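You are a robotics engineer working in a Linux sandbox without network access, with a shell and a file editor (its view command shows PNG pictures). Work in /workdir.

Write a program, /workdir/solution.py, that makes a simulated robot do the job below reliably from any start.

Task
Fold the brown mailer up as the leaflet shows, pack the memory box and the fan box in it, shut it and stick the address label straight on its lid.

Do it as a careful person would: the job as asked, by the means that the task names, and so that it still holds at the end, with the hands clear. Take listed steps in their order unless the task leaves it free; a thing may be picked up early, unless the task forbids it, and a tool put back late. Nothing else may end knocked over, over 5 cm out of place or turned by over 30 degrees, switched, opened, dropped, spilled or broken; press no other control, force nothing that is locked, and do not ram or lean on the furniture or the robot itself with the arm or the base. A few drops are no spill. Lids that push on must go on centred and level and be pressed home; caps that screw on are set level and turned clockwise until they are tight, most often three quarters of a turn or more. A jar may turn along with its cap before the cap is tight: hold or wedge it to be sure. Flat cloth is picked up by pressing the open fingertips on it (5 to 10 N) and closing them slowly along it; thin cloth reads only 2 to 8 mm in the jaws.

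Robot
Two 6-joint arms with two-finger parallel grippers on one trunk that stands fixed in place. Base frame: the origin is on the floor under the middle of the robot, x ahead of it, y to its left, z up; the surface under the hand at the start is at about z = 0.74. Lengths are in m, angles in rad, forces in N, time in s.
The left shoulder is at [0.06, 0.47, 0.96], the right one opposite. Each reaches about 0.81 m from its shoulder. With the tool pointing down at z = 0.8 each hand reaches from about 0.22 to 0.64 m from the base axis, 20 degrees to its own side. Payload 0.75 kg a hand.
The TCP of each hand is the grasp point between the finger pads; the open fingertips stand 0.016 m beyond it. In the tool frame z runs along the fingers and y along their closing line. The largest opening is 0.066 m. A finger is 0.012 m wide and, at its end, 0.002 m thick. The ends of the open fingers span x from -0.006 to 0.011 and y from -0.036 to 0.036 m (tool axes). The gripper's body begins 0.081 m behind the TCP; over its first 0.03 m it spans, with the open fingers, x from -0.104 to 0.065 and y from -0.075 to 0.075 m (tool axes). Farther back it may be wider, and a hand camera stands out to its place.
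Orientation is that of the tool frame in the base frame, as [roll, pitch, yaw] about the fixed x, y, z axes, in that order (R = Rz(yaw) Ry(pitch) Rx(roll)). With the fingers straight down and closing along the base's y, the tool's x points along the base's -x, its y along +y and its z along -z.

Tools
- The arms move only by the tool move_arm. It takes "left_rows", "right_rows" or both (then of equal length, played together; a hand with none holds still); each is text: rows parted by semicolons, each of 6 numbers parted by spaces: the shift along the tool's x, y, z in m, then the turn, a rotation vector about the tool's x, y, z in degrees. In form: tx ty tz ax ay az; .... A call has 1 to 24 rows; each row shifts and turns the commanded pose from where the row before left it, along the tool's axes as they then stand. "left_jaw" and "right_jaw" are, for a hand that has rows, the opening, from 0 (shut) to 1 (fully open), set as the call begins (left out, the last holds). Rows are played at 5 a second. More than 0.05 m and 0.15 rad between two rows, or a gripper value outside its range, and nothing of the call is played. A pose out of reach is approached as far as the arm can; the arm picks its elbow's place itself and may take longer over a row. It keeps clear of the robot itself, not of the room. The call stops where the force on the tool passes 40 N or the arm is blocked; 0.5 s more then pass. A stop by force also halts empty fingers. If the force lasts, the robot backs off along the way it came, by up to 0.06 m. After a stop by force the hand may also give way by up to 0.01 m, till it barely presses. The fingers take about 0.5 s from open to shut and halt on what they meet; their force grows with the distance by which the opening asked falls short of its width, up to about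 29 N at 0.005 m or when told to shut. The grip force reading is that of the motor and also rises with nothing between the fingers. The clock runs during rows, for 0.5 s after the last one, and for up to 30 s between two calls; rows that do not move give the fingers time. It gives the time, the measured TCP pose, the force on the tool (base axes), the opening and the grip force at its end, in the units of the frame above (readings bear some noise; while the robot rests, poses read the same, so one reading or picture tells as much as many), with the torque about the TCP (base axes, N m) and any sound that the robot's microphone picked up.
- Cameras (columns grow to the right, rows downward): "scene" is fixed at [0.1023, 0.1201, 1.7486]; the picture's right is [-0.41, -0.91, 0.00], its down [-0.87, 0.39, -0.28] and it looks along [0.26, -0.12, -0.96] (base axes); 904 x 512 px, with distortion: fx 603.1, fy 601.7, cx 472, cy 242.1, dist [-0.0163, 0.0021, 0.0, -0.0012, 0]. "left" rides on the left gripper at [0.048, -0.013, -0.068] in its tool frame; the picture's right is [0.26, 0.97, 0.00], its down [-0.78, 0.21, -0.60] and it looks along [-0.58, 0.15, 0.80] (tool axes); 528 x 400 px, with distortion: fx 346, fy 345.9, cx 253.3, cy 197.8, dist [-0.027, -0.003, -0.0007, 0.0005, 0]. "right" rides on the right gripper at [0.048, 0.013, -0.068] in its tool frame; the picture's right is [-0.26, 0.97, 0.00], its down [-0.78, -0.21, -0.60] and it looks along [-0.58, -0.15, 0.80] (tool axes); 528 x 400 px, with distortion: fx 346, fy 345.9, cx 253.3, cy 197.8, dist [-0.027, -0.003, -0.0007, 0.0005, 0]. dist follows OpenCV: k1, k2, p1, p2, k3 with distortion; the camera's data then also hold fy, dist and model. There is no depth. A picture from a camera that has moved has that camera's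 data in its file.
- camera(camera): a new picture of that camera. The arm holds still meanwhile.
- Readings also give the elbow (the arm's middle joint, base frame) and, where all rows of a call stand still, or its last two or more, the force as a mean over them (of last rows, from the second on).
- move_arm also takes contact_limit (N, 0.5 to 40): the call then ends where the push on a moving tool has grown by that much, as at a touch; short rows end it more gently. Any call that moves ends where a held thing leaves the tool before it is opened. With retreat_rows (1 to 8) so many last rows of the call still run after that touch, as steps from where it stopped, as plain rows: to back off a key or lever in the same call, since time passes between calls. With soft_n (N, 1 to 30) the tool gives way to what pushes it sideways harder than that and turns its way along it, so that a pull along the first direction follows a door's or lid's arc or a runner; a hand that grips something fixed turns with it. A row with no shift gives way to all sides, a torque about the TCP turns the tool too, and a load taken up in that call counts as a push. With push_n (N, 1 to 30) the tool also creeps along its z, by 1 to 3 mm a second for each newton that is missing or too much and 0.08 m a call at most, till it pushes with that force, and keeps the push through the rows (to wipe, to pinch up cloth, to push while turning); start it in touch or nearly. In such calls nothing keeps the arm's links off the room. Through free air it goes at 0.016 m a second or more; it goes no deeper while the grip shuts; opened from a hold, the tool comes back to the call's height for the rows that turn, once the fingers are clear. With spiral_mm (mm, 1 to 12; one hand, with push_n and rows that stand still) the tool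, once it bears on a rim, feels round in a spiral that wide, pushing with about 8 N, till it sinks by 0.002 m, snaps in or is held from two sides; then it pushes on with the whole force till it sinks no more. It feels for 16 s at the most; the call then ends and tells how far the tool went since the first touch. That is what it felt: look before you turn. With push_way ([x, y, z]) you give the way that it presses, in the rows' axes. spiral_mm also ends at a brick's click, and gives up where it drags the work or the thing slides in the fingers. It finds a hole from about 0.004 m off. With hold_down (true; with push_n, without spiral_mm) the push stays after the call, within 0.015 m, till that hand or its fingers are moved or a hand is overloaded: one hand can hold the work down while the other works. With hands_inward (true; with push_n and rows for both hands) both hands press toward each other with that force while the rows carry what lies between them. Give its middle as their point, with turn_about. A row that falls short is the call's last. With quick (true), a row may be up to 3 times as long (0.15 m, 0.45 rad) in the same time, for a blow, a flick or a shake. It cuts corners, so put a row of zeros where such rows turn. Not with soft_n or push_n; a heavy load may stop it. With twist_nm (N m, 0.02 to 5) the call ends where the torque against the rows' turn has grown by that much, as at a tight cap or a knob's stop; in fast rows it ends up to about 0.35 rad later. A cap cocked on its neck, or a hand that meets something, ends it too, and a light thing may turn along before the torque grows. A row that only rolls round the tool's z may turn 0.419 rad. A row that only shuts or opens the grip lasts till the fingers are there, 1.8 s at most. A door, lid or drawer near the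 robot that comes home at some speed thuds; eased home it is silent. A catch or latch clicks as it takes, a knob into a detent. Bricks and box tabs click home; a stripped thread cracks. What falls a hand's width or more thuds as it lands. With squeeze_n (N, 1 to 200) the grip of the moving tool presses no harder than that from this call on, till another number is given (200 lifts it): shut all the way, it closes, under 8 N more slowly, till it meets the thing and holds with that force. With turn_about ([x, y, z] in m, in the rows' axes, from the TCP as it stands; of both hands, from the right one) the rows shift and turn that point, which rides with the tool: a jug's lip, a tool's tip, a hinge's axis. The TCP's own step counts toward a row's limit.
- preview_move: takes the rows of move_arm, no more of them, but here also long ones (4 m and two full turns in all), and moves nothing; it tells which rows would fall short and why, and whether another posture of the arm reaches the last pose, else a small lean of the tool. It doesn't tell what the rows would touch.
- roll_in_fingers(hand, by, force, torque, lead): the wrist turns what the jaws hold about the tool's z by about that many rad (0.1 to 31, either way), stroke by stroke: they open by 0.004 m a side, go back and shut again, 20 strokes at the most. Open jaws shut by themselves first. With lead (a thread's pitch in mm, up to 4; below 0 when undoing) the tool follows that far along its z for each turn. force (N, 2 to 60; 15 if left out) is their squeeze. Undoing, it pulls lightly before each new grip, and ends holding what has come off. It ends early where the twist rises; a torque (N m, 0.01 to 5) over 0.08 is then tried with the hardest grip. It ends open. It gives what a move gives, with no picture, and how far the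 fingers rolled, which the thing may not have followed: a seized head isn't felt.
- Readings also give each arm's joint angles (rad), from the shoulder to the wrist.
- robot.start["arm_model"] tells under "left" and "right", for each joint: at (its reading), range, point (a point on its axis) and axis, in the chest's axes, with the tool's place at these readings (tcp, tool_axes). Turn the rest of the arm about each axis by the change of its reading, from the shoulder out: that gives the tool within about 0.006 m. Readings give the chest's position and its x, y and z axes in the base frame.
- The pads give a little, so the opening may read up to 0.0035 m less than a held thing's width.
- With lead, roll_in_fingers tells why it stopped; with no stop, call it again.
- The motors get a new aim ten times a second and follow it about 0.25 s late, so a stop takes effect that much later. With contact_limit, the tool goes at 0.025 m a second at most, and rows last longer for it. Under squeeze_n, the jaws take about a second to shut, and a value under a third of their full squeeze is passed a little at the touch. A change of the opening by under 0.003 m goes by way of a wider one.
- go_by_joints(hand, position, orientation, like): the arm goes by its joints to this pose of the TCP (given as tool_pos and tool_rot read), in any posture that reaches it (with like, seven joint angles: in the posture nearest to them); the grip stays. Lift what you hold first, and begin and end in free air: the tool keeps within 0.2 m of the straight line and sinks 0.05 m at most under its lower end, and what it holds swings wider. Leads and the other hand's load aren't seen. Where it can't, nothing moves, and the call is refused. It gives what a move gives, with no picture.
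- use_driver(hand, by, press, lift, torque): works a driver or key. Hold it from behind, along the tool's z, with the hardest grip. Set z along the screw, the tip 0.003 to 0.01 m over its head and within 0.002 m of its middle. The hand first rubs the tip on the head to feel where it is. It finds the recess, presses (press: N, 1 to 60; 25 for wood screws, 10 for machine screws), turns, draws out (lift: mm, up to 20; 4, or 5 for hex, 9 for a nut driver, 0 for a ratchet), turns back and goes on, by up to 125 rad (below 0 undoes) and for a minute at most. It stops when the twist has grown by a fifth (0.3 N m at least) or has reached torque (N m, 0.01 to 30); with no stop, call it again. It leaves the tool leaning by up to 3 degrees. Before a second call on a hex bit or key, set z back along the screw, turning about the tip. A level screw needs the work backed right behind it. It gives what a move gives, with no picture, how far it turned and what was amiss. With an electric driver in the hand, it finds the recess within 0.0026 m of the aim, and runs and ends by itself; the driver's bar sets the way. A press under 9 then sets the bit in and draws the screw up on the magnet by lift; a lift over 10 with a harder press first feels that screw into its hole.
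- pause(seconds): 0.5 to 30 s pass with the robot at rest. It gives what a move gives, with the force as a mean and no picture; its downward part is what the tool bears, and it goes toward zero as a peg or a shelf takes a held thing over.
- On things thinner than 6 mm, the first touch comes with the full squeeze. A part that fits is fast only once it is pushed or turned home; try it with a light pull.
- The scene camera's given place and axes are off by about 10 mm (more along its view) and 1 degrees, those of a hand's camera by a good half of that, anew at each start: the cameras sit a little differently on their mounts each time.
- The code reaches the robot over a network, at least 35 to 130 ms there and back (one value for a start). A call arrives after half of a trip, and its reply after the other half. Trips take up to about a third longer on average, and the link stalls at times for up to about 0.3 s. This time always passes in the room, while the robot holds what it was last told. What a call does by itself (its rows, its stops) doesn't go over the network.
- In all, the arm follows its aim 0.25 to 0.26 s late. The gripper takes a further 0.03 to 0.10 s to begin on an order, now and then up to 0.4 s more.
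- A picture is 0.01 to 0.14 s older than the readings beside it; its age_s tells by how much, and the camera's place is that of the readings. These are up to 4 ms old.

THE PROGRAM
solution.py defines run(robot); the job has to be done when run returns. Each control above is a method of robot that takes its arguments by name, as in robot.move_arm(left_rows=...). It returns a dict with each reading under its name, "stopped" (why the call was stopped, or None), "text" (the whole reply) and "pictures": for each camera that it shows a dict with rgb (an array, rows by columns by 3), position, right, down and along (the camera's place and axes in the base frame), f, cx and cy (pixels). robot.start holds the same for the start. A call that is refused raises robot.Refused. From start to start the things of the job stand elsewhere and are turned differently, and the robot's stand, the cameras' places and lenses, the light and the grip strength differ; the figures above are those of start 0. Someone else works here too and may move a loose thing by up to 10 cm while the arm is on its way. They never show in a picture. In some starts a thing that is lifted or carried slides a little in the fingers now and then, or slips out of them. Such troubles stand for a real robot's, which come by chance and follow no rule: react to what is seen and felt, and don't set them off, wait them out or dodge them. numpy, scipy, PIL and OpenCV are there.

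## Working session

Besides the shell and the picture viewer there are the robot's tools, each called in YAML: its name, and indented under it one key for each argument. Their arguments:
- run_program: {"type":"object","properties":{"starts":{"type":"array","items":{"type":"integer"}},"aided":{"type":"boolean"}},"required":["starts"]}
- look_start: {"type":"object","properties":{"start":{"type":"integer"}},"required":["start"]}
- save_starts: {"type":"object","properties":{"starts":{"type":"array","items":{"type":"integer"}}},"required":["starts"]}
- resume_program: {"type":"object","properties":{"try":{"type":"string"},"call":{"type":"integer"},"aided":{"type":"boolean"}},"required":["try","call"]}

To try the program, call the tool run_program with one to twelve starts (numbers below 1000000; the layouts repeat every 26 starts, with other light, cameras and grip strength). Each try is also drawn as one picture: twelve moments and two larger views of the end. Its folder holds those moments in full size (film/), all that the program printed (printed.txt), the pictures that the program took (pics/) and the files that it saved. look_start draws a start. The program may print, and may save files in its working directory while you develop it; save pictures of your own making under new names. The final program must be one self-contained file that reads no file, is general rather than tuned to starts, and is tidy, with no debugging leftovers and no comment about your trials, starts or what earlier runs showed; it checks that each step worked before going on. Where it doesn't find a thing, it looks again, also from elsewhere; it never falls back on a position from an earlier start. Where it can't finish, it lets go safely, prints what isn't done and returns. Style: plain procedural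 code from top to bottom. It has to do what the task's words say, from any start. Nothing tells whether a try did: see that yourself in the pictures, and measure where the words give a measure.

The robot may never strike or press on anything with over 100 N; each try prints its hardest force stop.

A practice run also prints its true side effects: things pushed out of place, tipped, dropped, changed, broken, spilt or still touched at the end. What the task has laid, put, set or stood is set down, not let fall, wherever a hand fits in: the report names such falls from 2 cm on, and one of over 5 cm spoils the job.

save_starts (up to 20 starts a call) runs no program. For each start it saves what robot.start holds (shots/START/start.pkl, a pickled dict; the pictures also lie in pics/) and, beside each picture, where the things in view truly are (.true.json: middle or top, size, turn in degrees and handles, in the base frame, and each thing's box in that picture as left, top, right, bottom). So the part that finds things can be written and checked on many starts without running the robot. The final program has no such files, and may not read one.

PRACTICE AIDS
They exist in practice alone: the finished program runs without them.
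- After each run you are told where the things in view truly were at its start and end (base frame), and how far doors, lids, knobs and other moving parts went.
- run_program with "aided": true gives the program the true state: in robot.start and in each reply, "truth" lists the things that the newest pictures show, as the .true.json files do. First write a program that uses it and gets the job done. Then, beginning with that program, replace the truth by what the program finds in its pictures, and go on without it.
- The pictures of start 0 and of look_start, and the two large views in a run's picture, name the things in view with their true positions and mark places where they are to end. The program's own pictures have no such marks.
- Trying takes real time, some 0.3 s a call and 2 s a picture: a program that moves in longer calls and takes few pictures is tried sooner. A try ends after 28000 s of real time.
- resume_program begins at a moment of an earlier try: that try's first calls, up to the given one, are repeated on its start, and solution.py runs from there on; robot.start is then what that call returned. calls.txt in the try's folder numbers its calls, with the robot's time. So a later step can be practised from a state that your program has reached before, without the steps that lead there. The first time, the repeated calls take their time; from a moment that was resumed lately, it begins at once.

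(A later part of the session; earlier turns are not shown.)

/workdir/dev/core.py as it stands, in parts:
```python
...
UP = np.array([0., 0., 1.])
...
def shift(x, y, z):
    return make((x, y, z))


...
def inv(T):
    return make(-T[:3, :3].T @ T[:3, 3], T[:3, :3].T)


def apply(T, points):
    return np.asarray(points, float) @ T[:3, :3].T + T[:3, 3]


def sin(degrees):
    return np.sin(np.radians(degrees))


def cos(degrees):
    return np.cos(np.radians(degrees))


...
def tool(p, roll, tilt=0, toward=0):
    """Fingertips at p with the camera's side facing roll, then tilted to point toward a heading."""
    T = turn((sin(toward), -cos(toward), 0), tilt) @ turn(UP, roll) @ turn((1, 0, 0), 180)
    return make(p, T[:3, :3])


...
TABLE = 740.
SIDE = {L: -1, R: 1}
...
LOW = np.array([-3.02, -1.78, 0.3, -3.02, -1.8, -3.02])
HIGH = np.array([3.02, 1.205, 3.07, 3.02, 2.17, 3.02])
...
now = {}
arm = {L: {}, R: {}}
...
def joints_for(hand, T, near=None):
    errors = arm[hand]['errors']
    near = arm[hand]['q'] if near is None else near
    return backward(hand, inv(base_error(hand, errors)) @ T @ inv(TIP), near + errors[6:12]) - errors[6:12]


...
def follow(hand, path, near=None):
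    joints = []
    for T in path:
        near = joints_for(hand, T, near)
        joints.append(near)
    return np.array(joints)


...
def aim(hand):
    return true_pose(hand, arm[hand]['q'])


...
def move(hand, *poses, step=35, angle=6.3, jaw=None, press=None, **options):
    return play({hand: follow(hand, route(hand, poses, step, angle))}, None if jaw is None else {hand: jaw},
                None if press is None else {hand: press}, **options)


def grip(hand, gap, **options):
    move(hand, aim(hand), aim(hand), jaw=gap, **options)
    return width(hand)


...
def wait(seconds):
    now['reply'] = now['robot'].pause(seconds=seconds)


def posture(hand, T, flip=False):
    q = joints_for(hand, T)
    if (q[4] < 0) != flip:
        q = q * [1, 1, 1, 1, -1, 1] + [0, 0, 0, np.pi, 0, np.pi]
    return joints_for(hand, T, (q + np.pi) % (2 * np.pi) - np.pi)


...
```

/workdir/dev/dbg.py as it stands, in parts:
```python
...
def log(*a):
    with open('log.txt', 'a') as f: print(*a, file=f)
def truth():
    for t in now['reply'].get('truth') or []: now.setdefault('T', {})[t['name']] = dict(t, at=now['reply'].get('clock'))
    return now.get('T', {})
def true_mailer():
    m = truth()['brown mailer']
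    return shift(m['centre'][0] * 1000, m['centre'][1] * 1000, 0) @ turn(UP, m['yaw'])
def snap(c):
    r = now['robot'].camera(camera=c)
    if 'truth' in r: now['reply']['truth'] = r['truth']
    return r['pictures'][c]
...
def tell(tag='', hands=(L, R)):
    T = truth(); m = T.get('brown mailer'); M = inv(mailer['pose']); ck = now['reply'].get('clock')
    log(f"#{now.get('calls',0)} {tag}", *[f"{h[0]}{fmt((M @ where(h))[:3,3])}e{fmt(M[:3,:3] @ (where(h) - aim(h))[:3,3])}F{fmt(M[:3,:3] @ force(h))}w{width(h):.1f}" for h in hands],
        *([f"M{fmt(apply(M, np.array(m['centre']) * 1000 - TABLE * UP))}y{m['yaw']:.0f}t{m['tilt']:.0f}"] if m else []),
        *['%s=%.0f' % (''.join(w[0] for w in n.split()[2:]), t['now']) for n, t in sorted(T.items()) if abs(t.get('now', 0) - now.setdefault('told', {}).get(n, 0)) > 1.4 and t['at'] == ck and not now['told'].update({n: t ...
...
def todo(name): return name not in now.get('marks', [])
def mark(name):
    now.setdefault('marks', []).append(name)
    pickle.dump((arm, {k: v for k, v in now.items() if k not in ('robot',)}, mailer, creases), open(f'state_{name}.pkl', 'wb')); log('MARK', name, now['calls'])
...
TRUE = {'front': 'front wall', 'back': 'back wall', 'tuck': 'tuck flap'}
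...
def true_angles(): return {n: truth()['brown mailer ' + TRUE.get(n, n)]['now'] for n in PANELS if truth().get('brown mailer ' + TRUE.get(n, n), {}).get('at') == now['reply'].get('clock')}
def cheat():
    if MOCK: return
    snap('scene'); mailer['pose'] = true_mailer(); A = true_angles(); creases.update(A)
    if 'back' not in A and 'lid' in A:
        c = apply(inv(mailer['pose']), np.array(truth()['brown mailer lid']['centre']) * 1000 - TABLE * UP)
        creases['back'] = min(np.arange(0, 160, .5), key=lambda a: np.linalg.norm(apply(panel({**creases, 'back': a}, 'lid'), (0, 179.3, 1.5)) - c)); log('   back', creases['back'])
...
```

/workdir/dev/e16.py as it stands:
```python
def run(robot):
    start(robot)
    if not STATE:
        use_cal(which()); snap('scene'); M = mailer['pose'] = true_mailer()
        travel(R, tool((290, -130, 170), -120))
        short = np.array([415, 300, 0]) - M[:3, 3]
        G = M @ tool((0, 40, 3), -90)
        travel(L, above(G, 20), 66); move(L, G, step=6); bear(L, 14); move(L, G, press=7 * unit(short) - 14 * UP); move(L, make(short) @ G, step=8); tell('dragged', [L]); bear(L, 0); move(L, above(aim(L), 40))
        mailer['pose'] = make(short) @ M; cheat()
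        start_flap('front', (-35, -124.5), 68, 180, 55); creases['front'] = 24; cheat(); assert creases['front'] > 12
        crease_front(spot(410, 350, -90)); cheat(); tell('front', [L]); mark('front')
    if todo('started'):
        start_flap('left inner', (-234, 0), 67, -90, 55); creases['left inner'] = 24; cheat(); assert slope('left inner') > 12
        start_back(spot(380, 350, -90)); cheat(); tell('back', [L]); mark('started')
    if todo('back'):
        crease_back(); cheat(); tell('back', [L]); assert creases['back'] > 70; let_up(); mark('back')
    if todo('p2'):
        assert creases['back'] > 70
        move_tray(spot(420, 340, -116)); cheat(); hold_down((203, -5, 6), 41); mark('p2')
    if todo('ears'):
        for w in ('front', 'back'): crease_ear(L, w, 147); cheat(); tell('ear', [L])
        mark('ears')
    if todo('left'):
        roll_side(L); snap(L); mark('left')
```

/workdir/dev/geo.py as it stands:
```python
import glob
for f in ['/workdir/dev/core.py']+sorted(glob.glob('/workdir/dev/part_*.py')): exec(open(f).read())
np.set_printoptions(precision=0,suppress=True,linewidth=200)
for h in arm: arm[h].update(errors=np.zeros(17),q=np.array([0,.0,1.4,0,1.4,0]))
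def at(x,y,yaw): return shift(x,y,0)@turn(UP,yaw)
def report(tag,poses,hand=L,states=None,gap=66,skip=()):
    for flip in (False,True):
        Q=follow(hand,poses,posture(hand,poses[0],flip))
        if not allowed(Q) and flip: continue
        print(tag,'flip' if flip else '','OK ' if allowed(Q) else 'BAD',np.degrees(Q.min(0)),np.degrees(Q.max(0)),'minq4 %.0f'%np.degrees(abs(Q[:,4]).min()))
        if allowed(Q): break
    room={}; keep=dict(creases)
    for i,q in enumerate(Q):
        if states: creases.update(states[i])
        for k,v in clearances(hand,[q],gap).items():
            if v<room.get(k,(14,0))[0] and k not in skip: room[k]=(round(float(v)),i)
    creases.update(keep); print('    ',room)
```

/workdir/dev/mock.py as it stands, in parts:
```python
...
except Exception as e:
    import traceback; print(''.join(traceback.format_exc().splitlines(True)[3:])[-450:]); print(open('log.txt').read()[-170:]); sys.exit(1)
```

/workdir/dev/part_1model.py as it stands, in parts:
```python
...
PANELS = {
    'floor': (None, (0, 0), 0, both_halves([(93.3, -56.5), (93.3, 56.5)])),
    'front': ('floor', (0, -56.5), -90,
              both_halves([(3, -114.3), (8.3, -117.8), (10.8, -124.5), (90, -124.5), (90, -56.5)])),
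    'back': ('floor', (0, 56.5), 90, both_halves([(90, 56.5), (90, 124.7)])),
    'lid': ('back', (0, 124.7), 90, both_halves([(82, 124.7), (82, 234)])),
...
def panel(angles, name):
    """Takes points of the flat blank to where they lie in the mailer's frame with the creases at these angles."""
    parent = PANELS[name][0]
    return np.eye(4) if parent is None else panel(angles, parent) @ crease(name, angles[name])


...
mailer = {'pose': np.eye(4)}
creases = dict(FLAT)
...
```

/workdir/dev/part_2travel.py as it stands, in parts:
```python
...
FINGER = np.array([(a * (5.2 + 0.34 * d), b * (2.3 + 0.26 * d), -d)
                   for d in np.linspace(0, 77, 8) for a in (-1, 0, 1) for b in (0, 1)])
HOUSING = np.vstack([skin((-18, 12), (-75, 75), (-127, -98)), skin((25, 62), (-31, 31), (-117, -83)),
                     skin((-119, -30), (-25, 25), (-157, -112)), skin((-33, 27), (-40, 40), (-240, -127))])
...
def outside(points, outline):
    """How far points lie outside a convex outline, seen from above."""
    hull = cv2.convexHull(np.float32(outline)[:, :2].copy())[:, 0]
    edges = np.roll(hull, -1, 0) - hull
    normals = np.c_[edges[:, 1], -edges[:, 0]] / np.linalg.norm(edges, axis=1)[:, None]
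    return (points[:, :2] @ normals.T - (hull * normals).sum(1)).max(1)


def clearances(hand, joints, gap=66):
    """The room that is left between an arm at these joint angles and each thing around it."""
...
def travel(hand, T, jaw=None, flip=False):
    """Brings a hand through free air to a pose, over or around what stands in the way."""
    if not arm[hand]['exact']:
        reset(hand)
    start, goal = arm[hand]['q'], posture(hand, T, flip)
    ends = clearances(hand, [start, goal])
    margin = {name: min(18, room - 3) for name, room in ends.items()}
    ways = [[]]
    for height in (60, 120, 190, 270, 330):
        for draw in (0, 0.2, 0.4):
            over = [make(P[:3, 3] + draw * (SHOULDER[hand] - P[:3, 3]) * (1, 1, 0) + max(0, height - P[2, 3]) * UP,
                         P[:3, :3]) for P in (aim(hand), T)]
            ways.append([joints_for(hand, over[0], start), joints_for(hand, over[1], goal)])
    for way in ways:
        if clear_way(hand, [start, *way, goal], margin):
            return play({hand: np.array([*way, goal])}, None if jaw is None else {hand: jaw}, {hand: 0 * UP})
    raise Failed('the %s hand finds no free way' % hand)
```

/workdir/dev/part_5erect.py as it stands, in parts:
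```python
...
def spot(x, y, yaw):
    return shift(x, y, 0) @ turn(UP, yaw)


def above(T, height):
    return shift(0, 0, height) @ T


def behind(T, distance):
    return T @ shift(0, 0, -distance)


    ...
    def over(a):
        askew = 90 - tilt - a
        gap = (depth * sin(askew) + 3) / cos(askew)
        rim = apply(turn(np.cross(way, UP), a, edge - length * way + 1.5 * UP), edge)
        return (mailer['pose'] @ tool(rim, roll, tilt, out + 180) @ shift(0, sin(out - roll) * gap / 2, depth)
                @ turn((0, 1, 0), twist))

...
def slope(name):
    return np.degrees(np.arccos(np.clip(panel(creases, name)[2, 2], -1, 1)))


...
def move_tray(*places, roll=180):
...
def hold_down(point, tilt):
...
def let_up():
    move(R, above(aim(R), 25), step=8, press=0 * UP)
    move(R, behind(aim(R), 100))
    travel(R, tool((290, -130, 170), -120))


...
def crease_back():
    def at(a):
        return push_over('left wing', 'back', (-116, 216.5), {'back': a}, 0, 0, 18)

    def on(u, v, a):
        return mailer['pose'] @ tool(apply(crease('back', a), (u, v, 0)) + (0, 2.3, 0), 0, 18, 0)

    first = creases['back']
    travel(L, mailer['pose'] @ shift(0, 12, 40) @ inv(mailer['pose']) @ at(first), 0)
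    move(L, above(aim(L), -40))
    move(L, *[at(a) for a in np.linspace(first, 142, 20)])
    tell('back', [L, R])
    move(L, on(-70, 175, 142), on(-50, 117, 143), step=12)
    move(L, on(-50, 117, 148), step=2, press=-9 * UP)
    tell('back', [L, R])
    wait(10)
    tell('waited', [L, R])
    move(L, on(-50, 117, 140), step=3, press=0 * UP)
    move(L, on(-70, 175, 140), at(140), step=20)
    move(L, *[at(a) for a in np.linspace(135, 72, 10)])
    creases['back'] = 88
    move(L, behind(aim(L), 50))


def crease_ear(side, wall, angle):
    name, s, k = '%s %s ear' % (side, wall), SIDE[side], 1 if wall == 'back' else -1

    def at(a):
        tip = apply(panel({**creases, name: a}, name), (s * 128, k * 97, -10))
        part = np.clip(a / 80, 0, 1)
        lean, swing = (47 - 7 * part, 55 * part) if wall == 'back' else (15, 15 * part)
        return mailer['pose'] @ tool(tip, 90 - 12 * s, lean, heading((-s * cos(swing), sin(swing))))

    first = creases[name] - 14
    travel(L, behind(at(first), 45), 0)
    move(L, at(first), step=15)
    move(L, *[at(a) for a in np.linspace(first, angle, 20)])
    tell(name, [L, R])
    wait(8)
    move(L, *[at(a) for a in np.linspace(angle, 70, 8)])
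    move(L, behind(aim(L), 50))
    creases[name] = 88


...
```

```bash
cd /workdir
cat > /tmp/opt.py <<'P'
exec(open('/workdir/dev/geo.py').read())
from scipy.optimize import minimize
import sys
creases.update({'front':88,'back':89,'left inner':30})
E=[-30,15,60,105,146]
def room(T,state,ear):
    pts=apply(T,np.vstack([FINGER,FINGER*(1,-1,1),HOUSING])); d=-np.r_[FINGER[:,2],FINGER[:,2],HOUSING[:,2]]
    out={}
    for n in PANELS:
        if n.startswith('right'): continue
        loc=apply(inv(panel(state,n)),pts); c=np.hypot(np.maximum(outside(loc,PANELS[n][3]),0),loc[:,2]-1.5)-1.5
        k=d>10; out[n]=(c[k]/np.minimum(d[k],100)*100).min() if n!=ear else ((c[k]-c[~k].min())/np.minimum(d[k],100)*150).min()
    return out
def pose(wall,a,x):
    k=1 if wall=='back' else -1; n='left %s ear'%wall
    t,h,r=[np.interp(a,E,x[i::3]) for i in range(3)]
    return tool(apply(panel({**creases,n:a},n),(-134,k*65,-4)),r,t,h)
def cost(x,wall,show=False):
    n='left %s ear'%wall; A=np.linspace(-30,146,13); Ts=[pose(wall,a,x) for a in A]
    Rm=[room(T,{**creases,n:a},n) for T,a in zip(Ts,A)]
    Rm[0].pop(n)
    v=np.array([c for r in Rm for c in r.values()])
    W=[at(380,350,-90)@T for T in Ts]; Q=follow(L,W,posture(L,W[0])); m=np.degrees(np.minimum(Q-LOW,HIGH-Q)).min(); m=min(m,np.degrees(abs(Q[:,4]).min())-5)
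    if show: print(wall,x.reshape(-1,3).round().tolist(),'joint margin %.0f'%m,[(min(r,key=r.get)[-8:],round(min(r.values()))) for r in Rm])
    return np.log(np.exp(-v/3).sum())*3+max(0,14-m)+1e-4*(np.diff(x.reshape(-1,3),axis=0)**2).sum()+2e-3*(np.diff(x.reshape(-1,3),2,axis=0)**2).sum()
wall=sys.argv[1]; creases['left front ear' if wall=='back' else 'left back ear']=float(sys.argv[2])
for x0 in eval(sys.argv[3]):
    x=np.linspace(*x0,5).ravel(); r=minimize(cost,x,args=(wall,),method='L-BFGS-B',options=dict(eps=.5,maxiter=25)); cost(r.x,wall,True)
P
(time timeout 500 python3 /tmp/opt.py back 85 "[((45,-40,140),(42,25,180)),((45,-40,100),(42,25,110))]") 2>&1 | grep -v '^$' | head -3 & timeout 500 python3 /tmp/opt.py front -12 "[((32,70,190),(45,-5,175)),((32,70,130),(45,-5,120))]"; wait
```

```text
front [[27.0, 66.0, 191.0], [33.0, 58.0, 183.0], [33.0, 41.0, 165.0], [38.0, 19.0, 142.0], [47.0, -6.0, 118.0]] joint margin 14 [('front', 51), ('ront ear', 17), ('ront ear', 25), ('ront ear', 28), ('ront ear', 27), ('ront ear', 25), ('ront ear', 23), ('ft inner', 22), ('ft inner', 24), ('front', 25), ('front', 22), ('front', 21), ('back ear', 17)]
front [[54.0, 58.0, 119.0], [44.0, 50.0, 124.0], [36.0, 37.0, 129.0], [37.0, 17.0, 129.0], [46.0, -6.0, 121.0]] joint margin 14 [('ft inner', 67), ('ront ear', 23), ('ront ear', 32), ('ft inner', 31), ('ft inner', 28), ('ft inner', 29), ('ft inner', 30), ('ft inner', 29), ('ft inner', 25), ('ront ear', 25), ('ft inner', 23), ('ft inner', 21), ('front', 16)]
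back [[42.0, -54.0, 146.0], [47.0, -30.0, 150.0], [44.0, -13.0, 158.0], [40.0, 1.0, 173.0], [36.0, 15.0, 185.0]] joint margin 14 [('eft wing', 20), ('back ear', 5), ('eft wing', 11), ('eft wing', 9), ('ft inner', 6), ('ft inner', 0), ('ft inner', 1), ('ft inner', 0), ('ft inner', 6), ('eft wing', 7), ('eft wing', 4), ('eft wing', 4), ('eft wing', 3)]
back [[46.0, -32.0, 84.0], [45.0, -23.0, 99.0], [44.0, -8.0, 104.0], [43.0, 7.0, 108.0], [39.0, 20.0, 111.0]] joint margin 17 [('eft wing', 46), ('back ear', 3), ('back ear', 2), ('back ear', 19), ('eft wing', 5), ('eft wing', 5), ('eft wing', 4), ('ft inner', 1), ('ft inner', 0), ('ft inner', 3), ('ront ear', 3), ('eft wing', -1), ('eft wing', 0)]
real	0m59.878s
```

```bash
cd /workdir && sed -i "s/'left inner':30/'left inner':26/; s/k\*65,-4/k*68,-4/" /tmp/opt.py
timeout 500 python3 /tmp/opt.py back -10 "[((45,-50,146),(40,25,185)),((45,-50,146),(40,45,225)),((47,-45,125),(42,35,130))]" & timeout 500 python3 /tmp/opt.py front 88 "[((32,70,190),(45,5,175)),((40,60,125),(45,5,120))]"; wait
```

```text
front [[27.0, 66.0, 190.0], [35.0, 56.0, 187.0], [37.0, 45.0, 178.0], [40.0, 23.0, 156.0], [50.0, -3.0, 128.0]] joint margin 14 [('front', 53), ('ront ear', 18), ('ront ear', 25), ('ront ear', 31), ('ront ear', 33), ('ront ear', 34), ('ft inner', 31), ('ft inner', 24), ('ft inner', 22), ('ft inner', 24), ('front', 20), ('front', 17), ('back ear', 11)]
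front [[54.0, 57.0, 119.0], [45.0, 48.0, 121.0], [40.0, 37.0, 124.0], [43.0, 20.0, 129.0], [50.0, -2.0, 129.0]] joint margin 14 [('ft inner', 70), ('ront ear', 23), ('ront ear', 32), ('ft inner', 38), ('ft inner', 35), ('ft inner', 35), ('ft inner', 33), ('ft inner', 26), ('ft inner', 23), ('ft inner', 24), ('ft inner', 22), ('back ear', 16), ('back ear', 12)]
back [[42.0, -56.0, 150.0], [44.0, -35.0, 160.0], [40.0, -13.0, 169.0], [41.0, 1.0, 178.0], [39.0, 15.0, 185.0]] joint margin 14 [('eft wing', 28), ('back ear', 14), ('eft wing', 11), ('eft wing', 5), ('eft wing', 5), ('eft wing', 3), ('eft wing', 3), ('eft wing', 10), ('eft wing', 8), ('eft wing', 6), ('eft wing', 6), ('eft wing', 4), ('eft wing', 3)]
back [[42.0, -51.0, 147.0], [43.0, -27.0, 166.0], [40.0, -1.0, 183.0], [42.0, 23.0, 205.0], [40.0, 44.0, 222.0]] joint margin 14 [('eft wing', 23), ('back ear', 4), ('eft wing', 7), ('eft wing', 8), ('eft wing', 6), ('ft inner', 5), ('eft wing', 4), ('eft wing', 11), ('eft wing', 13), ('lid', 14), ('ront ear', 7), ('ront ear', -2), ('ront ear', 0)]
back [[40.0, -54.0, 128.0], [38.0, -38.0, 142.0], [30.0, -25.0, 146.0], [22.0, -6.0, 144.0], [22.0, 13.0, 149.0]] joint margin 14 [('eft wing', 11), ('back ear', -4), ('eft wing', 2), ('eft wing', 1), ('eft wing', -1), ('eft wing', -1), ('eft wing', 0), ('eft wing', -1), ('eft wing', 0), ('back ear', -5), ('back ear', -4), ('eft wing', -1), ('eft wing', -1)]
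```

```bash
cd /workdir && python3 - <<'P'
s=open('dev/part_5erect.py').read()
a=s.index('def crease_ear')
s=s[:a]+'''# The hand's tilt, its heading and its roll as an ear swings in, such that only the fingertips touch the card.
EAR_ANGLES = (-30, 15, 60, 105, 146)
EAR_HANDS = {'front': ((30, 35, 37, 41, 48), (66, 56, 45, 23, -2), (185, 182, 172, 152, 130)),
             'back': ((43, 45, 43, 42, 41), (-56, -35, -10, 8, 24), (150, 160, 172, 187, 200))}


def crease_ear(side, wall, angle):
    """Pushes an ear low down, where the push does not tip its wall, until it stays folded in."""
    name, s, k = '%s %s ear' % (side, wall), SIDE[side], 1 if wall == 'back' else -1

    def at(a):
        tip = apply(panel({**creases, wall: 90, name: a}, name), (s * 133, k * 69, -4))
        tilt, toward, roll = (np.interp(a, EAR_ANGLES, values) for values in EAR_HANDS[wall])
        return mailer['pose'] @ tool(tip, 90 - s * (roll - 90), tilt, 90 - s * (toward - 90))

    first = creases[name] - 14
    travel(L, behind(at(first), 60), 0)
    move(L, at(first), step=15)
    move(L, *[at(a) for a in np.linspace(first, 60, 10)])
    tell(name, [L])
    move(L, *[at(a) for a in np.linspace(68, angle, 10)])
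    tell(name, [L])
    wait(8)
    move(L, *[at(a) for a in np.linspace(angle, 68, 8)])
    move(L, behind(aim(L), 70))
    creases[name] = 88


def roll_side(side):
    s = SIDE[side]
    outer, top, inner = (side + part for part in (' outer', ' top', ' inner'))

    def bent(a, b):
        return panel({**creases, outer: a, top: max(0, b - 40) * 9 / 14, inner: b - max(0, b - 40) * 9 / 14}, inner)

    def at(a, b, gap):
        lean = 36 * (1 - a / 90) * (1 - gap / 66)
        steep = max(104.5 - lean, a + b)
        tip = apply(bent(a, b), (s * 234, -10, 0)) - 20 * np.array([s * cos(steep), 0, sin(steep)])
        return mailer['pose'] @ tool(tip, 90, lean, 90 + 90 * s) @ shift(0, s * (2.3 + gap / 2), 0)

    first = slope(inner) - 6
    travel(L, behind(at(0, first, 0), 50), 0)
    move(L, *[at(0, b, 0) for b in np.linspace(first, 72, 9)])
    tell('inner', [L])
    for i in range(5):
        move(L, *[at(a, 72 + a / 5, 12 * i + 12) for a in np.linspace(18 * i + 4, 18 * i + 18, 4)], jaw=12 * i + 12)
        tell('outer', [L])
    snap(L); mark(side + 'over')
    for b in (110, 125, 138, 150, 160, 170, 178):
        tip = apply(bent(90, b), (s * 214, -10, 0))
        gap = 96 - abs(tip[0])
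        move(L, mailer['pose'] @ tool(tip + (s * gap / 2, 0, 0), 90), jaw=gap, step=6)
        tell(b, [L])
    grip(L, 0)
    tell('pinched', [L]); snap(L)
    grip(L, 30)
    tell('opened', [L])
    move(L, above(aim(L), 70))
    creases.update({outer: 90, top: 90, inner: 90})
'''
s=s.replace("move(L, on(-50, 117, 148), step=2, press=-9 * UP)","move(L, on(-50, 117, 147), step=2, press=-3 * UP)")
open('dev/part_5erect.py','w').write(s)
s=open('dev/e16.py').read()
a=s.index("    if todo('p2')")
s=s[:a]+'''    if todo('ears'):
        hold_down((203, -5, 6), 41)
        for w in ('back', 'front'): crease_ear(L, w, 149); cheat(); tell('ear', [L])
        mark('ears')
    if todo('p2'):
        assert creases['left front ear'] > 70
        let_up(); move_tray(spot(420, 340, -116)); cheat(); hold_down((203, -5, 6), 41); tell('p2'); mark('p2')
    if todo('left'):
        roll_side(L); snap(L); cheat(); tell('end'); mark('left')
'''
open('dev/e16.py','w').write(s)
P
dev/b e16; python3 dev/mock.py 0; dev/b e16 028_start0 back
```

```text
17:30:25
92, in run
    let_up(); move_tray(spot(420, 340, -116)); cheat(); hold_down((203, -5, 6), 41); tell('p2'); mark('p2')
              ~~~~~~~~~^^^^^^^^^^^^^^^^^^^^^^
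  File "/workdir/solution.py", line 548, in move_tray
    travel(L, behind(hold, 60), 30)
    ~~~~~~^^^^^^^^^^^^^^^^^^^^^^^^^
  File "/workdir/solution.py", line 465, in travel
    raise Failed('the %s hand finds no free way' % hand)
<run_path>.Failed: the left hand finds no free way

0 M(106,-8,1)y-90t0
#90 left front ear l(-55,-27,16)e(1,2,2)F(-0,-0,0)w0.0 M(106,-8,1)y-90t0
#93 ear l(-146,-44,74)e(-2,3,5)F(-0,-0,0)w0.0 M(106,-8,1)y-90t0
MARK ears 93

17:30:27runs/028_start0/state_back.pkl counter 80 clock 162.3 [['78', '162.3', 's', 'move_arm'], ['77', '160.5', 's', 'move_arm']]
```

```bash
cd /workdir && cat >> dev/dbg.py <<'E'
_travel = travel
def travel(hand, T, *a, **k):
    try: return _travel(hand, T, *a, **k)
    except Failed:
        q0, q1 = arm[hand]['q'], posture(hand, T); log('NOWAY', np.degrees(q0).round(), np.degrees(q1).round(), [{n: round(float(v)) for n, v in clearances(hand, [q]).items() if v < 25} for q in (q0, q1)]); raise
E
sed -i 's/read()\[-170:\]/read()[-330:]/; s/\[3:\])\[-450:\]/[3:])[-300:]/' dev/mock.py; dev/b e16; python3 dev/mock.py 0
```

```text
17:32:05
^^^^^
  File "/workdir/solution.py", line 772, in travel
    try: return _travel(hand, T, *a, **k)
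                ~~~~~~~^^^^^^^^^^^^^^^^^^
  File "/workdir/solution.py", line 465, in travel
    raise Failed('the %s hand finds no free way' % hand)
<run_path>.Failed: the left hand finds no free way

0,0)w0.0 M(106,-8,1)y-90t0
#89 left front ear l(-115,-19,16)e(1,3,2)F(-0,-0,0)w0.0 M(106,-8,1)y-90t0
#90 left front ear l(-55,-27,16)e(1,2,2)F(-0,-0,0)w0.0 M(106,-8,1)y-90t0
#93 ear l(-146,-44,74)e(-2,3,5)F(-0,-0,0)w0.0 M(106,-8,1)y-90t0
MARK ears 93
NOWAY [-32.   7. 147.  66.  43. 166.] [ 19.  -0. 134.  -1.  46. -73.] [{}, {}]
```

```bash
cd /workdir && python3 - <<'P'
s=open('dev/part_2travel.py').read()
s=s.replace("ways.append([joints_for(hand, over[0], start), joints_for(hand, over[1], goal)])","ways.append(np.clip([joints_for(hand, over[0], start), joints_for(hand, over[1], goal)],\n                                LOW + 0.02, HIGH - 0.02))")
open('dev/part_2travel.py','w').write(s)
P
dev/b e16; python3 dev/mock.py 0 && dev/b e16 028_start0 back
```

```text
17:37:32
mock ok 252 s 4 pictures
17:37:35runs/028_start0/state_back.pkl counter 80 clock 162.3 [['78', '162.3', 's', 'move_arm'], ['77', '160.5', 's', 'move_arm']]
```

resume_program:
  try: "028_start0"
  call: 78
  aided: true

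```text
start 0: the program crashed; ended at 220 s after 21 calls; force stops 0; side effects: mailer right inner is still touched; picture: runs/029_start0/film.png
truly, at the start (base frame, m): brown mailer middle [0.372, 0.244, 0.741], turned -90.0 degrees; memory box middle [0.349, -0.075, 0.748], turned 179.0 degrees; brown mailer inside top [0.376, 0.244, 0.743], turned -90.0 degrees; fan box middle [0.486, -0.017, 0.751], turned 91.0 degrees; address label middle [0.357, -0.228, 0.815], turned -115.0 degrees; brown mailer back wall middle [0.463, 0.244, 0.741], turned to -0.0 degrees (shut 90.0, open 0.0); brown mailer right back ear middle [0.462, 0.129, 0.741], turned to 0.0 degrees (shut 90.0, open 0.0); brown mailer lid middle [0.552, 0.244, 0.741], turned to -0.0 degrees (shut 90.0, open 0.0); brown mailer left back ear middle [0.461, 0.359, 0.741], turned to 0.0 degrees (shut 90.0, open 0.0); brown mailer right outer wall middle [0.373, 0.116, 0.741], turned to -0.0 degrees (shut 90.0, open 0.0); brown mailer right inner wall middle [0.373, 0.042, 0.741], turned to 0.0 degrees (shut 90.0, open 0.0); brown mailer left outer wall middle [0.372, 0.371, 0.741], turned to -0.0 degrees (shut 90.0, open 0.0); brown mailer front wall middle [0.282, 0.243, 0.741], turned to 0.0 degrees (shut 90.0, open 0.0); label feeder middle [0.381, -0.24, 0.777], turned -115.0 degrees; brown mailer right lid wing middle [0.552, 0.137, 0.741], turned to 0.0 degrees (shut 90.0, open 0.0); brown mailer left lid wing middle [0.551, 0.351, 0.741], turned to 0.0 degrees (shut 90.0, open 0.0)
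truly, at the end (base frame, m): brown mailer middle [0.381, 0.347, 0.742], turned -92.0 degrees; memory box middle [0.349, -0.075, 0.748], turned 179.0 degrees; brown mailer inside top [0.385, 0.347, 0.743], turned -92.0 degrees; fan box middle [0.486, -0.017, 0.751], turned 91.0 degrees; address label middle [0.357, -0.228, 0.815], turned -115.0 degrees; brown mailer right inner wall middle [0.376, 0.146, 0.741], turned to 0.3 degrees (shut 90.0, open 0.0); brown mailer right wall top middle [0.377, 0.183, 0.741], turned to -0.3 degrees (shut 90.0, open 0.0); brown mailer left front ear middle [0.316, 0.464, 0.772], turned to -6.8 degrees (shut 90.0, open 0.0); brown mailer right outer wall middle [0.378, 0.22, 0.741], turned to -0.0 degrees (shut 90.0, open 0.0); brown mailer left inner wall middle [0.387, 0.545, 0.757], turned to 26.7 degrees (shut 90.0, open 0.0); brown mailer left wall top middle [0.386, 0.512, 0.742], turned to 0.6 degrees (shut 90.0, open 0.0); brown mailer left outer wall middle [0.385, 0.475, 0.741], turned to -0.0 degrees (shut 90.0, open 0.0); brown mailer right front ear middle [0.31, 0.234, 0.772], turned to -6.3 degrees (shut 90.0, open 0.0); brown mailer left back ear middle [0.421, 0.438, 0.778], turned to 85.2 degrees (shut 90.0, open 0.0); brown mailer right back ear middle [0.451, 0.233, 0.772], turned to -25.4 degrees (shut 90.0, open 0.0); brown mailer left lid wing middle [0.461, 0.452, 0.863], turned to 0.3 degrees (shut 90.0, open 0.0)
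truly, parts that move: brown mailer back wall turns from 90 (shut) to 0 (open) degrees: -0 at the start, -0 to 153.9 on the way, 80 at the end; brown mailer right back ear turns from 90 (shut) to 0 (open) degrees: 0 at the start, -25.4 to 1 on the way, -25.4 at the end; brown mailer lid turns from 90 (shut) to 0 (open) degrees: -0 at the start, -2.7 to 1.6 on the way, 1.5 at the end; brown mailer left back ear turns from 90 (shut) to 0 (open) degrees: 0 at the start, -50.4 to 144.1 on the way, 85.2 at the end; brown mailer right outer wall turns from 90 (shut) to 0 (open) degrees: -0 at the start, -0.5 to 1.4 on the way, -0 at the end; brown mailer right inner wall turns from 90 (shut) to 0 (open) degrees: 0 at the start, 0 to 0.4 on the way, 0.3 at the end; brown mailer left outer wall turns from 90 (shut) to 0 (open) degrees: -0 at the start, -0.6 to 0.5 on the way, -0 at the end; brown mailer front wall turns from 90 (shut) to 0 (open) degrees: 0 at the start, 0 to 85.2 on the way, 73.3 at the end
Traceback (most recent call last):
  File "solution.py", line 797, in run
    assert creases['left front ear'] > 70
           ^^^^^^^^^^^^^^^^^^^^^^^^^^^^^^
AssertionError
```

```bash
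cd /workdir && dev/r 3 0.9
```

```text
runs/029_start0 17:39:54
#87 left back ear l(-119,27,16)e(-3,5,2)F(-2,6,-4)w0.0 M(3,-1,2)y-92t0 lbe=51
#88 left back ear l(-58,32,14)e(-2,3,-0)F(-3,3,-4)w0.0 M(3,-1,4)y-92t1 bw=81 lbe=144 low=-1
#92 ear l(-163,23,64)e(-1,1,-1)F(1,-0,-4)w0.0 M(0,0,2)y-92t0 lbe=85
  !! 94 {'left hand out of reach, approached as far as the arm can': "row 14 (row 14: the arm would meet the robot's body; short by 0.003 m and 0.105 rad)"}
  !! 95 {'left hand out of reach, approached as far as the arm can': "row 1 (row 1: the arm would meet the robot's body; short by 0.009 m and 0.105 rad)"}
  !! 96 {'left hand out of reach, approached as far as the arm can': "row 1 (row 1: the arm would meet the robot's body; short by 0.009 m and 0.105 rad)"}
#96 left front ear l(-136,-125,134)e(0,0,0)F(-4,4,0)w0.0 M(0,0,2)y-92t0
#97 left front ear l(-60,-29,13)e(-4,1,-1)F(0,-4,2)w0.0 M(1,0,2)y-92t0
#101 ear l(-148,-44,71)e(-3,3,2)F(-1,3,-4)w0.0 M(0,0,2)y-92t0
MARK ears 101
```

```bash
cd /workdir && python3 - <<'P'
s=open('dev/dbg.py').read()
s+='''
def back_angle():
    T = truth(); ck = now['reply'].get('clock'); A = {**creases, **true_angles()}
    if 'back' in true_angles(): return A['back']
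    for n, c in (('lid', (0, 179.3)), ('tuck', (0, 264.5)), ('left wing', (-107, 179)), ('right wing', (107, 179))):
        t = T.get('brown mailer ' + TRUE.get(n, n), {})
        if t.get('at') == ck:
            p = apply(inv(true_mailer()), np.array(t['centre']) * 1000 - TABLE * UP)
            return min(np.arange(0, 170, .5), key=lambda a: np.linalg.norm(apply(panel({**A, 'back': a}, n), (*c, 1.5)) - p))
    return -1
'''
open('dev/dbg.py','w').write(s)
s=open('dev/part_5erect.py').read()
a=s.index("    move(L, *[at(a) for a in np.linspace(first, 60, 10)])"); b=s.index("    move(L, behind(aim(L), 70))")
s=s[:a]+'''    for a in np.linspace(first, angle, 9)[1:]:
        move(L, at(a - 12), at(a)); tell('%.0f back %.0f' % (a, back_angle()), [L])
    wait(8); tell('back %.0f' % back_angle(), [L])
    for a in np.linspace(angle, 68, 4)[1:]:
        move(L, at(a + 13), at(a)); tell('%.0f back %.0f' % (a, back_angle()), [L])
'''+s[b:]
open('dev/part_5erect.py','w').write(s)
s=open('dev/e16.py').read()
a=s.index("    if todo('ears')")
s=s[:a]+'''    if todo('bear'):
        hold_down((203, -5, 6), 41); tell('back %.0f' % back_angle())
        crease_ear(L, 'back', 149); cheat(); tell('ear', [L]); mark('bear')
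    if todo('p2'):
        let_up(); creases['front'] = 88; move_tray(spot(420, 340, -116)); cheat(); hold_down((203, -5, 6), 41); tell('p2'); mark('p2')
    if todo('fear'):
        crease_ear(L, 'front', 149); cheat(); tell('ear', [L]); mark('fear')
    if todo('left'):
        assert creases['left front ear'] > 70
        roll_side(L); snap(L); cheat(); tell('end'); mark('left')
'''
open('dev/e16.py','w').write(s)
P
dev/b e16; python3 dev/mock.py 0 && dev/b e16 028_start0 back
```

```text
17:40:28
^^^^^
  File "/workdir/solution.py", line 772, in travel
    try: return _travel(hand, T, *a, **k)
                ~~~~~~~^^^^^^^^^^^^^^^^^^
  File "/workdir/solution.py", line 466, in travel
    raise Failed('the %s hand finds no free way' % hand)
<run_path>.Failed: the left hand finds no free way

,77)e(-5,7,12)F(-0,-0,0)w0.0 M(106,-8,1)y-90t0
MARK bear 93
#100 carried l(-37,-52,41)e(-2,5,4)F(0,-0,0)w0.0 M(107,-1,1)y-90t0
#105 p2 l(-38,-52,108)e(-3,8,12)F(0,-0,0)w20.0 r(224,-7,-27)e(21,-2,-33)F(-1,-0,0)w66.0 M(107,-1,1)y-90t0
MARK p2 105
NOWAY [  13.    8.  123.    0.   49. -106.] [-26.  14. 131.  51.  43. 177.] [{}, {}]
```

```bash
cd /workdir && sed -i "s/at(380,350,-90)/at(420,340,-116)/" /tmp/opt.py
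timeout 500 python3 /tmp/opt.py front 88 "[((32,70,215),(45,5,175))]" & timeout 500 python3 /tmp/opt.py front 88 "[((32,70,270),(45,5,260))]"; wait
```

```text
front [[28.0, 68.0, 217.0], [34.0, 53.0, 206.0], [38.0, 38.0, 195.0], [42.0, 21.0, 185.0], [48.0, 0.0, 176.0]] joint margin 14 [('front', 58), ('ront ear', 3), ('ront ear', 10), ('ront ear', 18), ('ront ear', 26), ('ft inner', 27), ('ft inner', 24), ('ft inner', 24), ('ft inner', 24), ('front', 23), ('eft wing', 17), ('eft wing', 13), ('eft wing', 12)]
front [[38.0, 73.0, 269.0], [42.0, 56.0, 261.0], [44.0, 38.0, 257.0], [42.0, 17.0, 260.0], [38.0, 5.0, 269.0]] joint margin 30 [('front', 69), ('ront ear', 17), ('ront ear', 33), ('ft inner', 45), ('ft inner', 34), ('ft inner', 22), ('ft inner', 17), ('ft inner', 11), ('eft wing', 6), ('eft wing', 3), ('eft wing', 1), ('eft wing', 1), ('eft wing', 2)]
```

```bash
cd /workdir && python3 - <<'P'
import sys
src=open('/tmp/opt.py').read().split("wall=sys.argv")[0]; exec(src); creases['left back ear']=88
cost(np.array([(36,72,235),(39,58,222),(41,40,207),(43,20,192),(48,0,176)],float).ravel(),'front',True)
s=open('dev/part_5erect.py').read()
s=s.replace("((30, 35, 37, 41, 48), (66, 56, 45, 23, -2), (185, 182, 172, 152, 130))","((36, 39, 41, 43, 48), (72, 58, 40, 20, 0), (235, 222, 207, 192, 176))")
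open('dev/part_5erect.py','w').write(s)
P
dev/b e16; python3 dev/mock.py 0 && dev/b e16 028_start0 back
```

```text
front [[36.0, 72.0, 235.0], [39.0, 58.0, 222.0], [41.0, 40.0, 207.0], [43.0, 20.0, 192.0], [48.0, 0.0, 176.0]] joint margin 10 [('front', 72), ('ront ear', 14), ('ront ear', 24), ('ront ear', 33), ('ront ear', 41), ('ft inner', 25), ('ft inner', 15), ('ft inner', 17), ('ft inner', 20), ('ft inner', 24), ('eft wing', 17), ('eft wing', 12), ('eft wing', 11)]
17:42:37
mock ok 242 s 4 pictures
17:42:41runs/028_start0/state_back.pkl counter 80 clock 162.3 [['78', '162.3', 's', 'move_arm'], ['77', '160.5', 's', 'move_arm']]
```

resume_program:
  try: "028_start0"
  call: 78
  aided: true

```text
start 0: the program crashed; ended at 220 s after 35 calls; force stops 1, the hardest at 49 N; side effects: mailer right inner is still touched; picture: runs/030_start0/film.png
truly, at the start (base frame, m): brown mailer middle [0.372, 0.244, 0.741], turned -90.0 degrees; memory box middle [0.349, -0.075, 0.748], turned 179.0 degrees; brown mailer inside top [0.376, 0.244, 0.743], turned -90.0 degrees; fan box middle [0.486, -0.017, 0.751], turned 91.0 degrees; address label middle [0.357, -0.228, 0.815], turned -115.0 degrees; brown mailer back wall middle [0.463, 0.244, 0.741], turned to -0.0 degrees (shut 90.0, open 0.0); brown mailer right back ear middle [0.462, 0.129, 0.741], turned to 0.0 degrees (shut 90.0, open 0.0); brown mailer lid middle [0.552, 0.244, 0.741], turned to -0.0 degrees (shut 90.0, open 0.0); brown mailer left back ear middle [0.461, 0.359, 0.741], turned to 0.0 degrees (shut 90.0, open 0.0); brown mailer right outer wall middle [0.373, 0.116, 0.741], turned to -0.0 degrees (shut 90.0, open 0.0); brown mailer right inner wall middle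 [0.373, 0.042, 0.741], turned to 0.0 degrees (shut 90.0, open 0.0); brown mailer left outer wall middle [0.372, 0.371, 0.741], turned to -0.0 degrees (shut 90.0, open 0.0); brown mailer front wall middle [0.282, 0.243, 0.741], turned to 0.0 degrees (shut 90.0, open 0.0); label feeder middle [0.381, -0.24, 0.777], turned -115.0 degrees; brown mailer right lid wing middle [0.552, 0.137, 0.741], turned to 0.0 degrees (shut 90.0, open 0.0); brown mailer left lid wing middle [0.551, 0.351, 0.741], turned to 0.0 degrees (shut 90.0, open 0.0)
truly, at the end (base frame, m): brown mailer middle [0.38, 0.348, 0.742], turned -91.0 degrees; memory box middle [0.349, -0.075, 0.748], turned 179.0 degrees; brown mailer inside top [0.384, 0.348, 0.743], turned -91.0 degrees; fan box middle [0.486, -0.017, 0.751], turned 91.0 degrees; address label middle [0.357, -0.228, 0.815], turned -115.0 degrees; brown mailer right inner wall middle [0.375, 0.147, 0.741], turned to 0.2 degrees (shut 90.0, open 0.0); brown mailer right wall top middle [0.376, 0.183, 0.741], turned to -0.2 degrees (shut 90.0, open 0.0); brown mailer left front ear middle [0.322, 0.465, 0.774], turned to -6.4 degrees (shut 90.0, open 0.0); brown mailer right outer wall middle [0.377, 0.221, 0.741], turned to -0.0 degrees (shut 90.0, open 0.0); brown mailer right front ear middle [0.316, 0.235, 0.774], turned to -6.4 degrees (shut 90.0, open 0.0); brown mailer right back ear middle [0.45, 0.234, 0.772], turned to -25.4 degrees (shut 90.0, open 0.0); brown mailer left outer wall middle [0.384, 0.476, 0.742], turned to 0.2 degrees (shut 90.0, open 0.0); brown mailer left wall top middle [0.385, 0.513, 0.742], turned to 0.6 degrees (shut 90.0, open 0.0); brown mailer left inner wall middle [0.385, 0.546, 0.757], turned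 to 26.7 degrees (shut 90.0, open 0.0); brown mailer front wall middle [0.321, 0.35, 0.775], turned to 85.5 degrees (shut 90.0, open 0.0); brown mailer left back ear middle [0.42, 0.439, 0.778], turned to 86.7 degrees (shut 90.0, open 0.0)
truly, parts that move: brown mailer back wall turns from 90 (shut) to 0 (open) degrees: -0 at the start, -0 to 92.1 on the way, 80.4 at the end; brown mailer right back ear turns from 90 (shut) to 0 (open) degrees: 0 at the start, -25.4 to 0 on the way, -25.4 at the end; brown mailer lid turns from 90 (shut) to 0 (open) degrees: -0 at the start, -0 to 1.5 on the way, 0.8 at the end; brown mailer left back ear turns from 90 (shut) to 0 (open) degrees: 0 at the start, -25.4 to 146.7 on the way, 86.7 at the end; brown mailer right outer wall turns from 90 (shut) to 0 (open) degrees: -0 at the start, -0 to 2 on the way, -0 at the end; brown mailer right inner wall turns from 90 (shut) to 0 (open) degrees: 0 at the start, 0 to 0.3 on the way, 0.2 at the end; brown mailer left outer wall turns from 90 (shut) to 0 (open) degrees: -0 at the start, -0.6 to 0.4 on the way, 0.2 at the end; brown mailer front wall turns from 90 (shut) to 0 (open) degrees: 0 at the start, 0 to 85.8 on the way, 85.5 at the end
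Traceback (most recent call last):
  File "solution.py", line 807, in run
    crease_ear(L, 'front', 149); cheat(); tell('ear', [L]); mark('fear')
    ~~~~~~~~~~^^^^^^^^^^^^^^^^^
  File "solution.py", line 657, in crease_ear
    move(L, at(first), step=15)
    ~~~~^^^^^^^^^^^^^^^^^^^^^^^
  File "solution.py", line 285, in move
    return play({hand: follow(hand, route(hand, poses, step, angle))}, None if jaw is None else {hand: jaw},
  File "solution.py", line 769, in play
    return _play(joints, *a, **k)
  File "solution.py", line 255, in play
    raise Failed('the %s arm does not reach' % hand)
<run_path>.Failed: the left arm does not reach
```

```bash
cd /workdir && dev/r 3 0.9
```

```text
runs/030_start0 17:44:13
#83 back 92 l(-137,114,183)e(-2,5,2)F(0,2,-4)w0.0 r(203,-7,5)e(0,-2,-1)F(-3,2,15)w66.1 M(2,-1,2)y-91t0
#87 -16 back 92 l(-131,77,15)e(-1,3,1)F(-3,11,-4)w0.0 M(2,-1,2)y-91t0 bw=92 lbe=-20
#88 8 back 92 l(-133,60,15)e(0,4,1)F(-3,10,-5)w0.0 M(3,-1,2)y-91t0 lbe=1
#89 31 back 92 l(-130,43,15)e(-0,5,1)F(-3,8,-4)w0.0 M(3,-1,2)y-91t0 lbe=24
#90 55 back 92 l(-123,28,15)e(-3,4,1)F(-3,6,-4)w0.0 M(3,-1,2)y-91t0 lbe=47
#91 78 back 92 l(-108,20,14)e(-4,4,0)F(-3,6,-5)w0.0 M(3,-1,2)y-91t0 lbe=70
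#92 102 back 92 l(-89,16,14)e(-2,3,-0)F(-3,6,-4)w0.0 M(3,-1,2)y-91t0 lbe=96
#93 125 back 90 l(-77,23,16)e(-8,5,2)F(-5,4,-3)w0.0 M(3,-1,3)y-91t1 bw=90 lbe=116
#94 149 back 81 l(-57,33,15)e(-1,3,1)F(-2,4,-4)w0.0 M(3,-1,5)y-91t2 bw=81 lbe=147 low=-1 row=2
#95 back 81 l(-56,33,15)e(-0,3,1)F(-2,3,-4)w0.0 M(3,-1,5)y-91t2
#96 122 back 80 l(-71,17,14)e(1,0,-0)F(2,-4,2)w0.0 M(3,-1,1)y-91t0 lbe=119 row=-0
#97 95 back 80 l(-91,13,13)e(0,0,-1)F(2,-4,3)w0.0 M(3,-1,1)y-91t0 lbe=92
#98 68 back 80 l(-109,19,12)e(2,1,-2)F(3,-5,3)w0.0 M(3,-1,1)y-91t0 lbe=87
#100 ear l(-162,26,64)e(-1,1,-2)F(0,-1,-4)w0.0 M(0,0,1)y-91t0
MARK bear 100
  !! 105 {'stopped': 'stopped in row 4 (left hand): the force on the tool passed its limit at 49 N (the readings are from after the '}
#107 carried l(-36,-51,72)e(-0,3,4)F(3,-6,1)w0.1 M(11,-38,1)y-92t0 fw=86
#113 p2 l(-50,5,133)e(0,3,5)F(0,0,-3)w19.8 r(204,-7,5)e(1,-2,-1)F(-4,2,16)w66.1 M(-1,-0,1)y-91t0
MARK p2 113
NOT ALLOWED left [282.5 489.2  52.5] [ -30.6    0.2  166.5  107.9   32.4 -178.2]
```

```bash
cd /workdir && ls runs/030_start0/film; grep -n "" runs/030_start0/calls.txt | sed -n 90,97p
```

```text
00_160s.png
01_173s.png
02_173s.png
03_182s.png
04_193s.png
05_193s.png
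06_196s.png
07_196s.png
08_207s.png
09_211s.png
10_211s.png
11_220s.png
90:90 181.3 s move_arm
91:91 182.2 s move_arm
92:92 183.2 s move_arm
93:93 191.7 s pause
94:94 192.7 s move_arm
95:95 193.6 s move_arm
96:96 194.6 s move_arm
97:97 195.7 s move_arm
```

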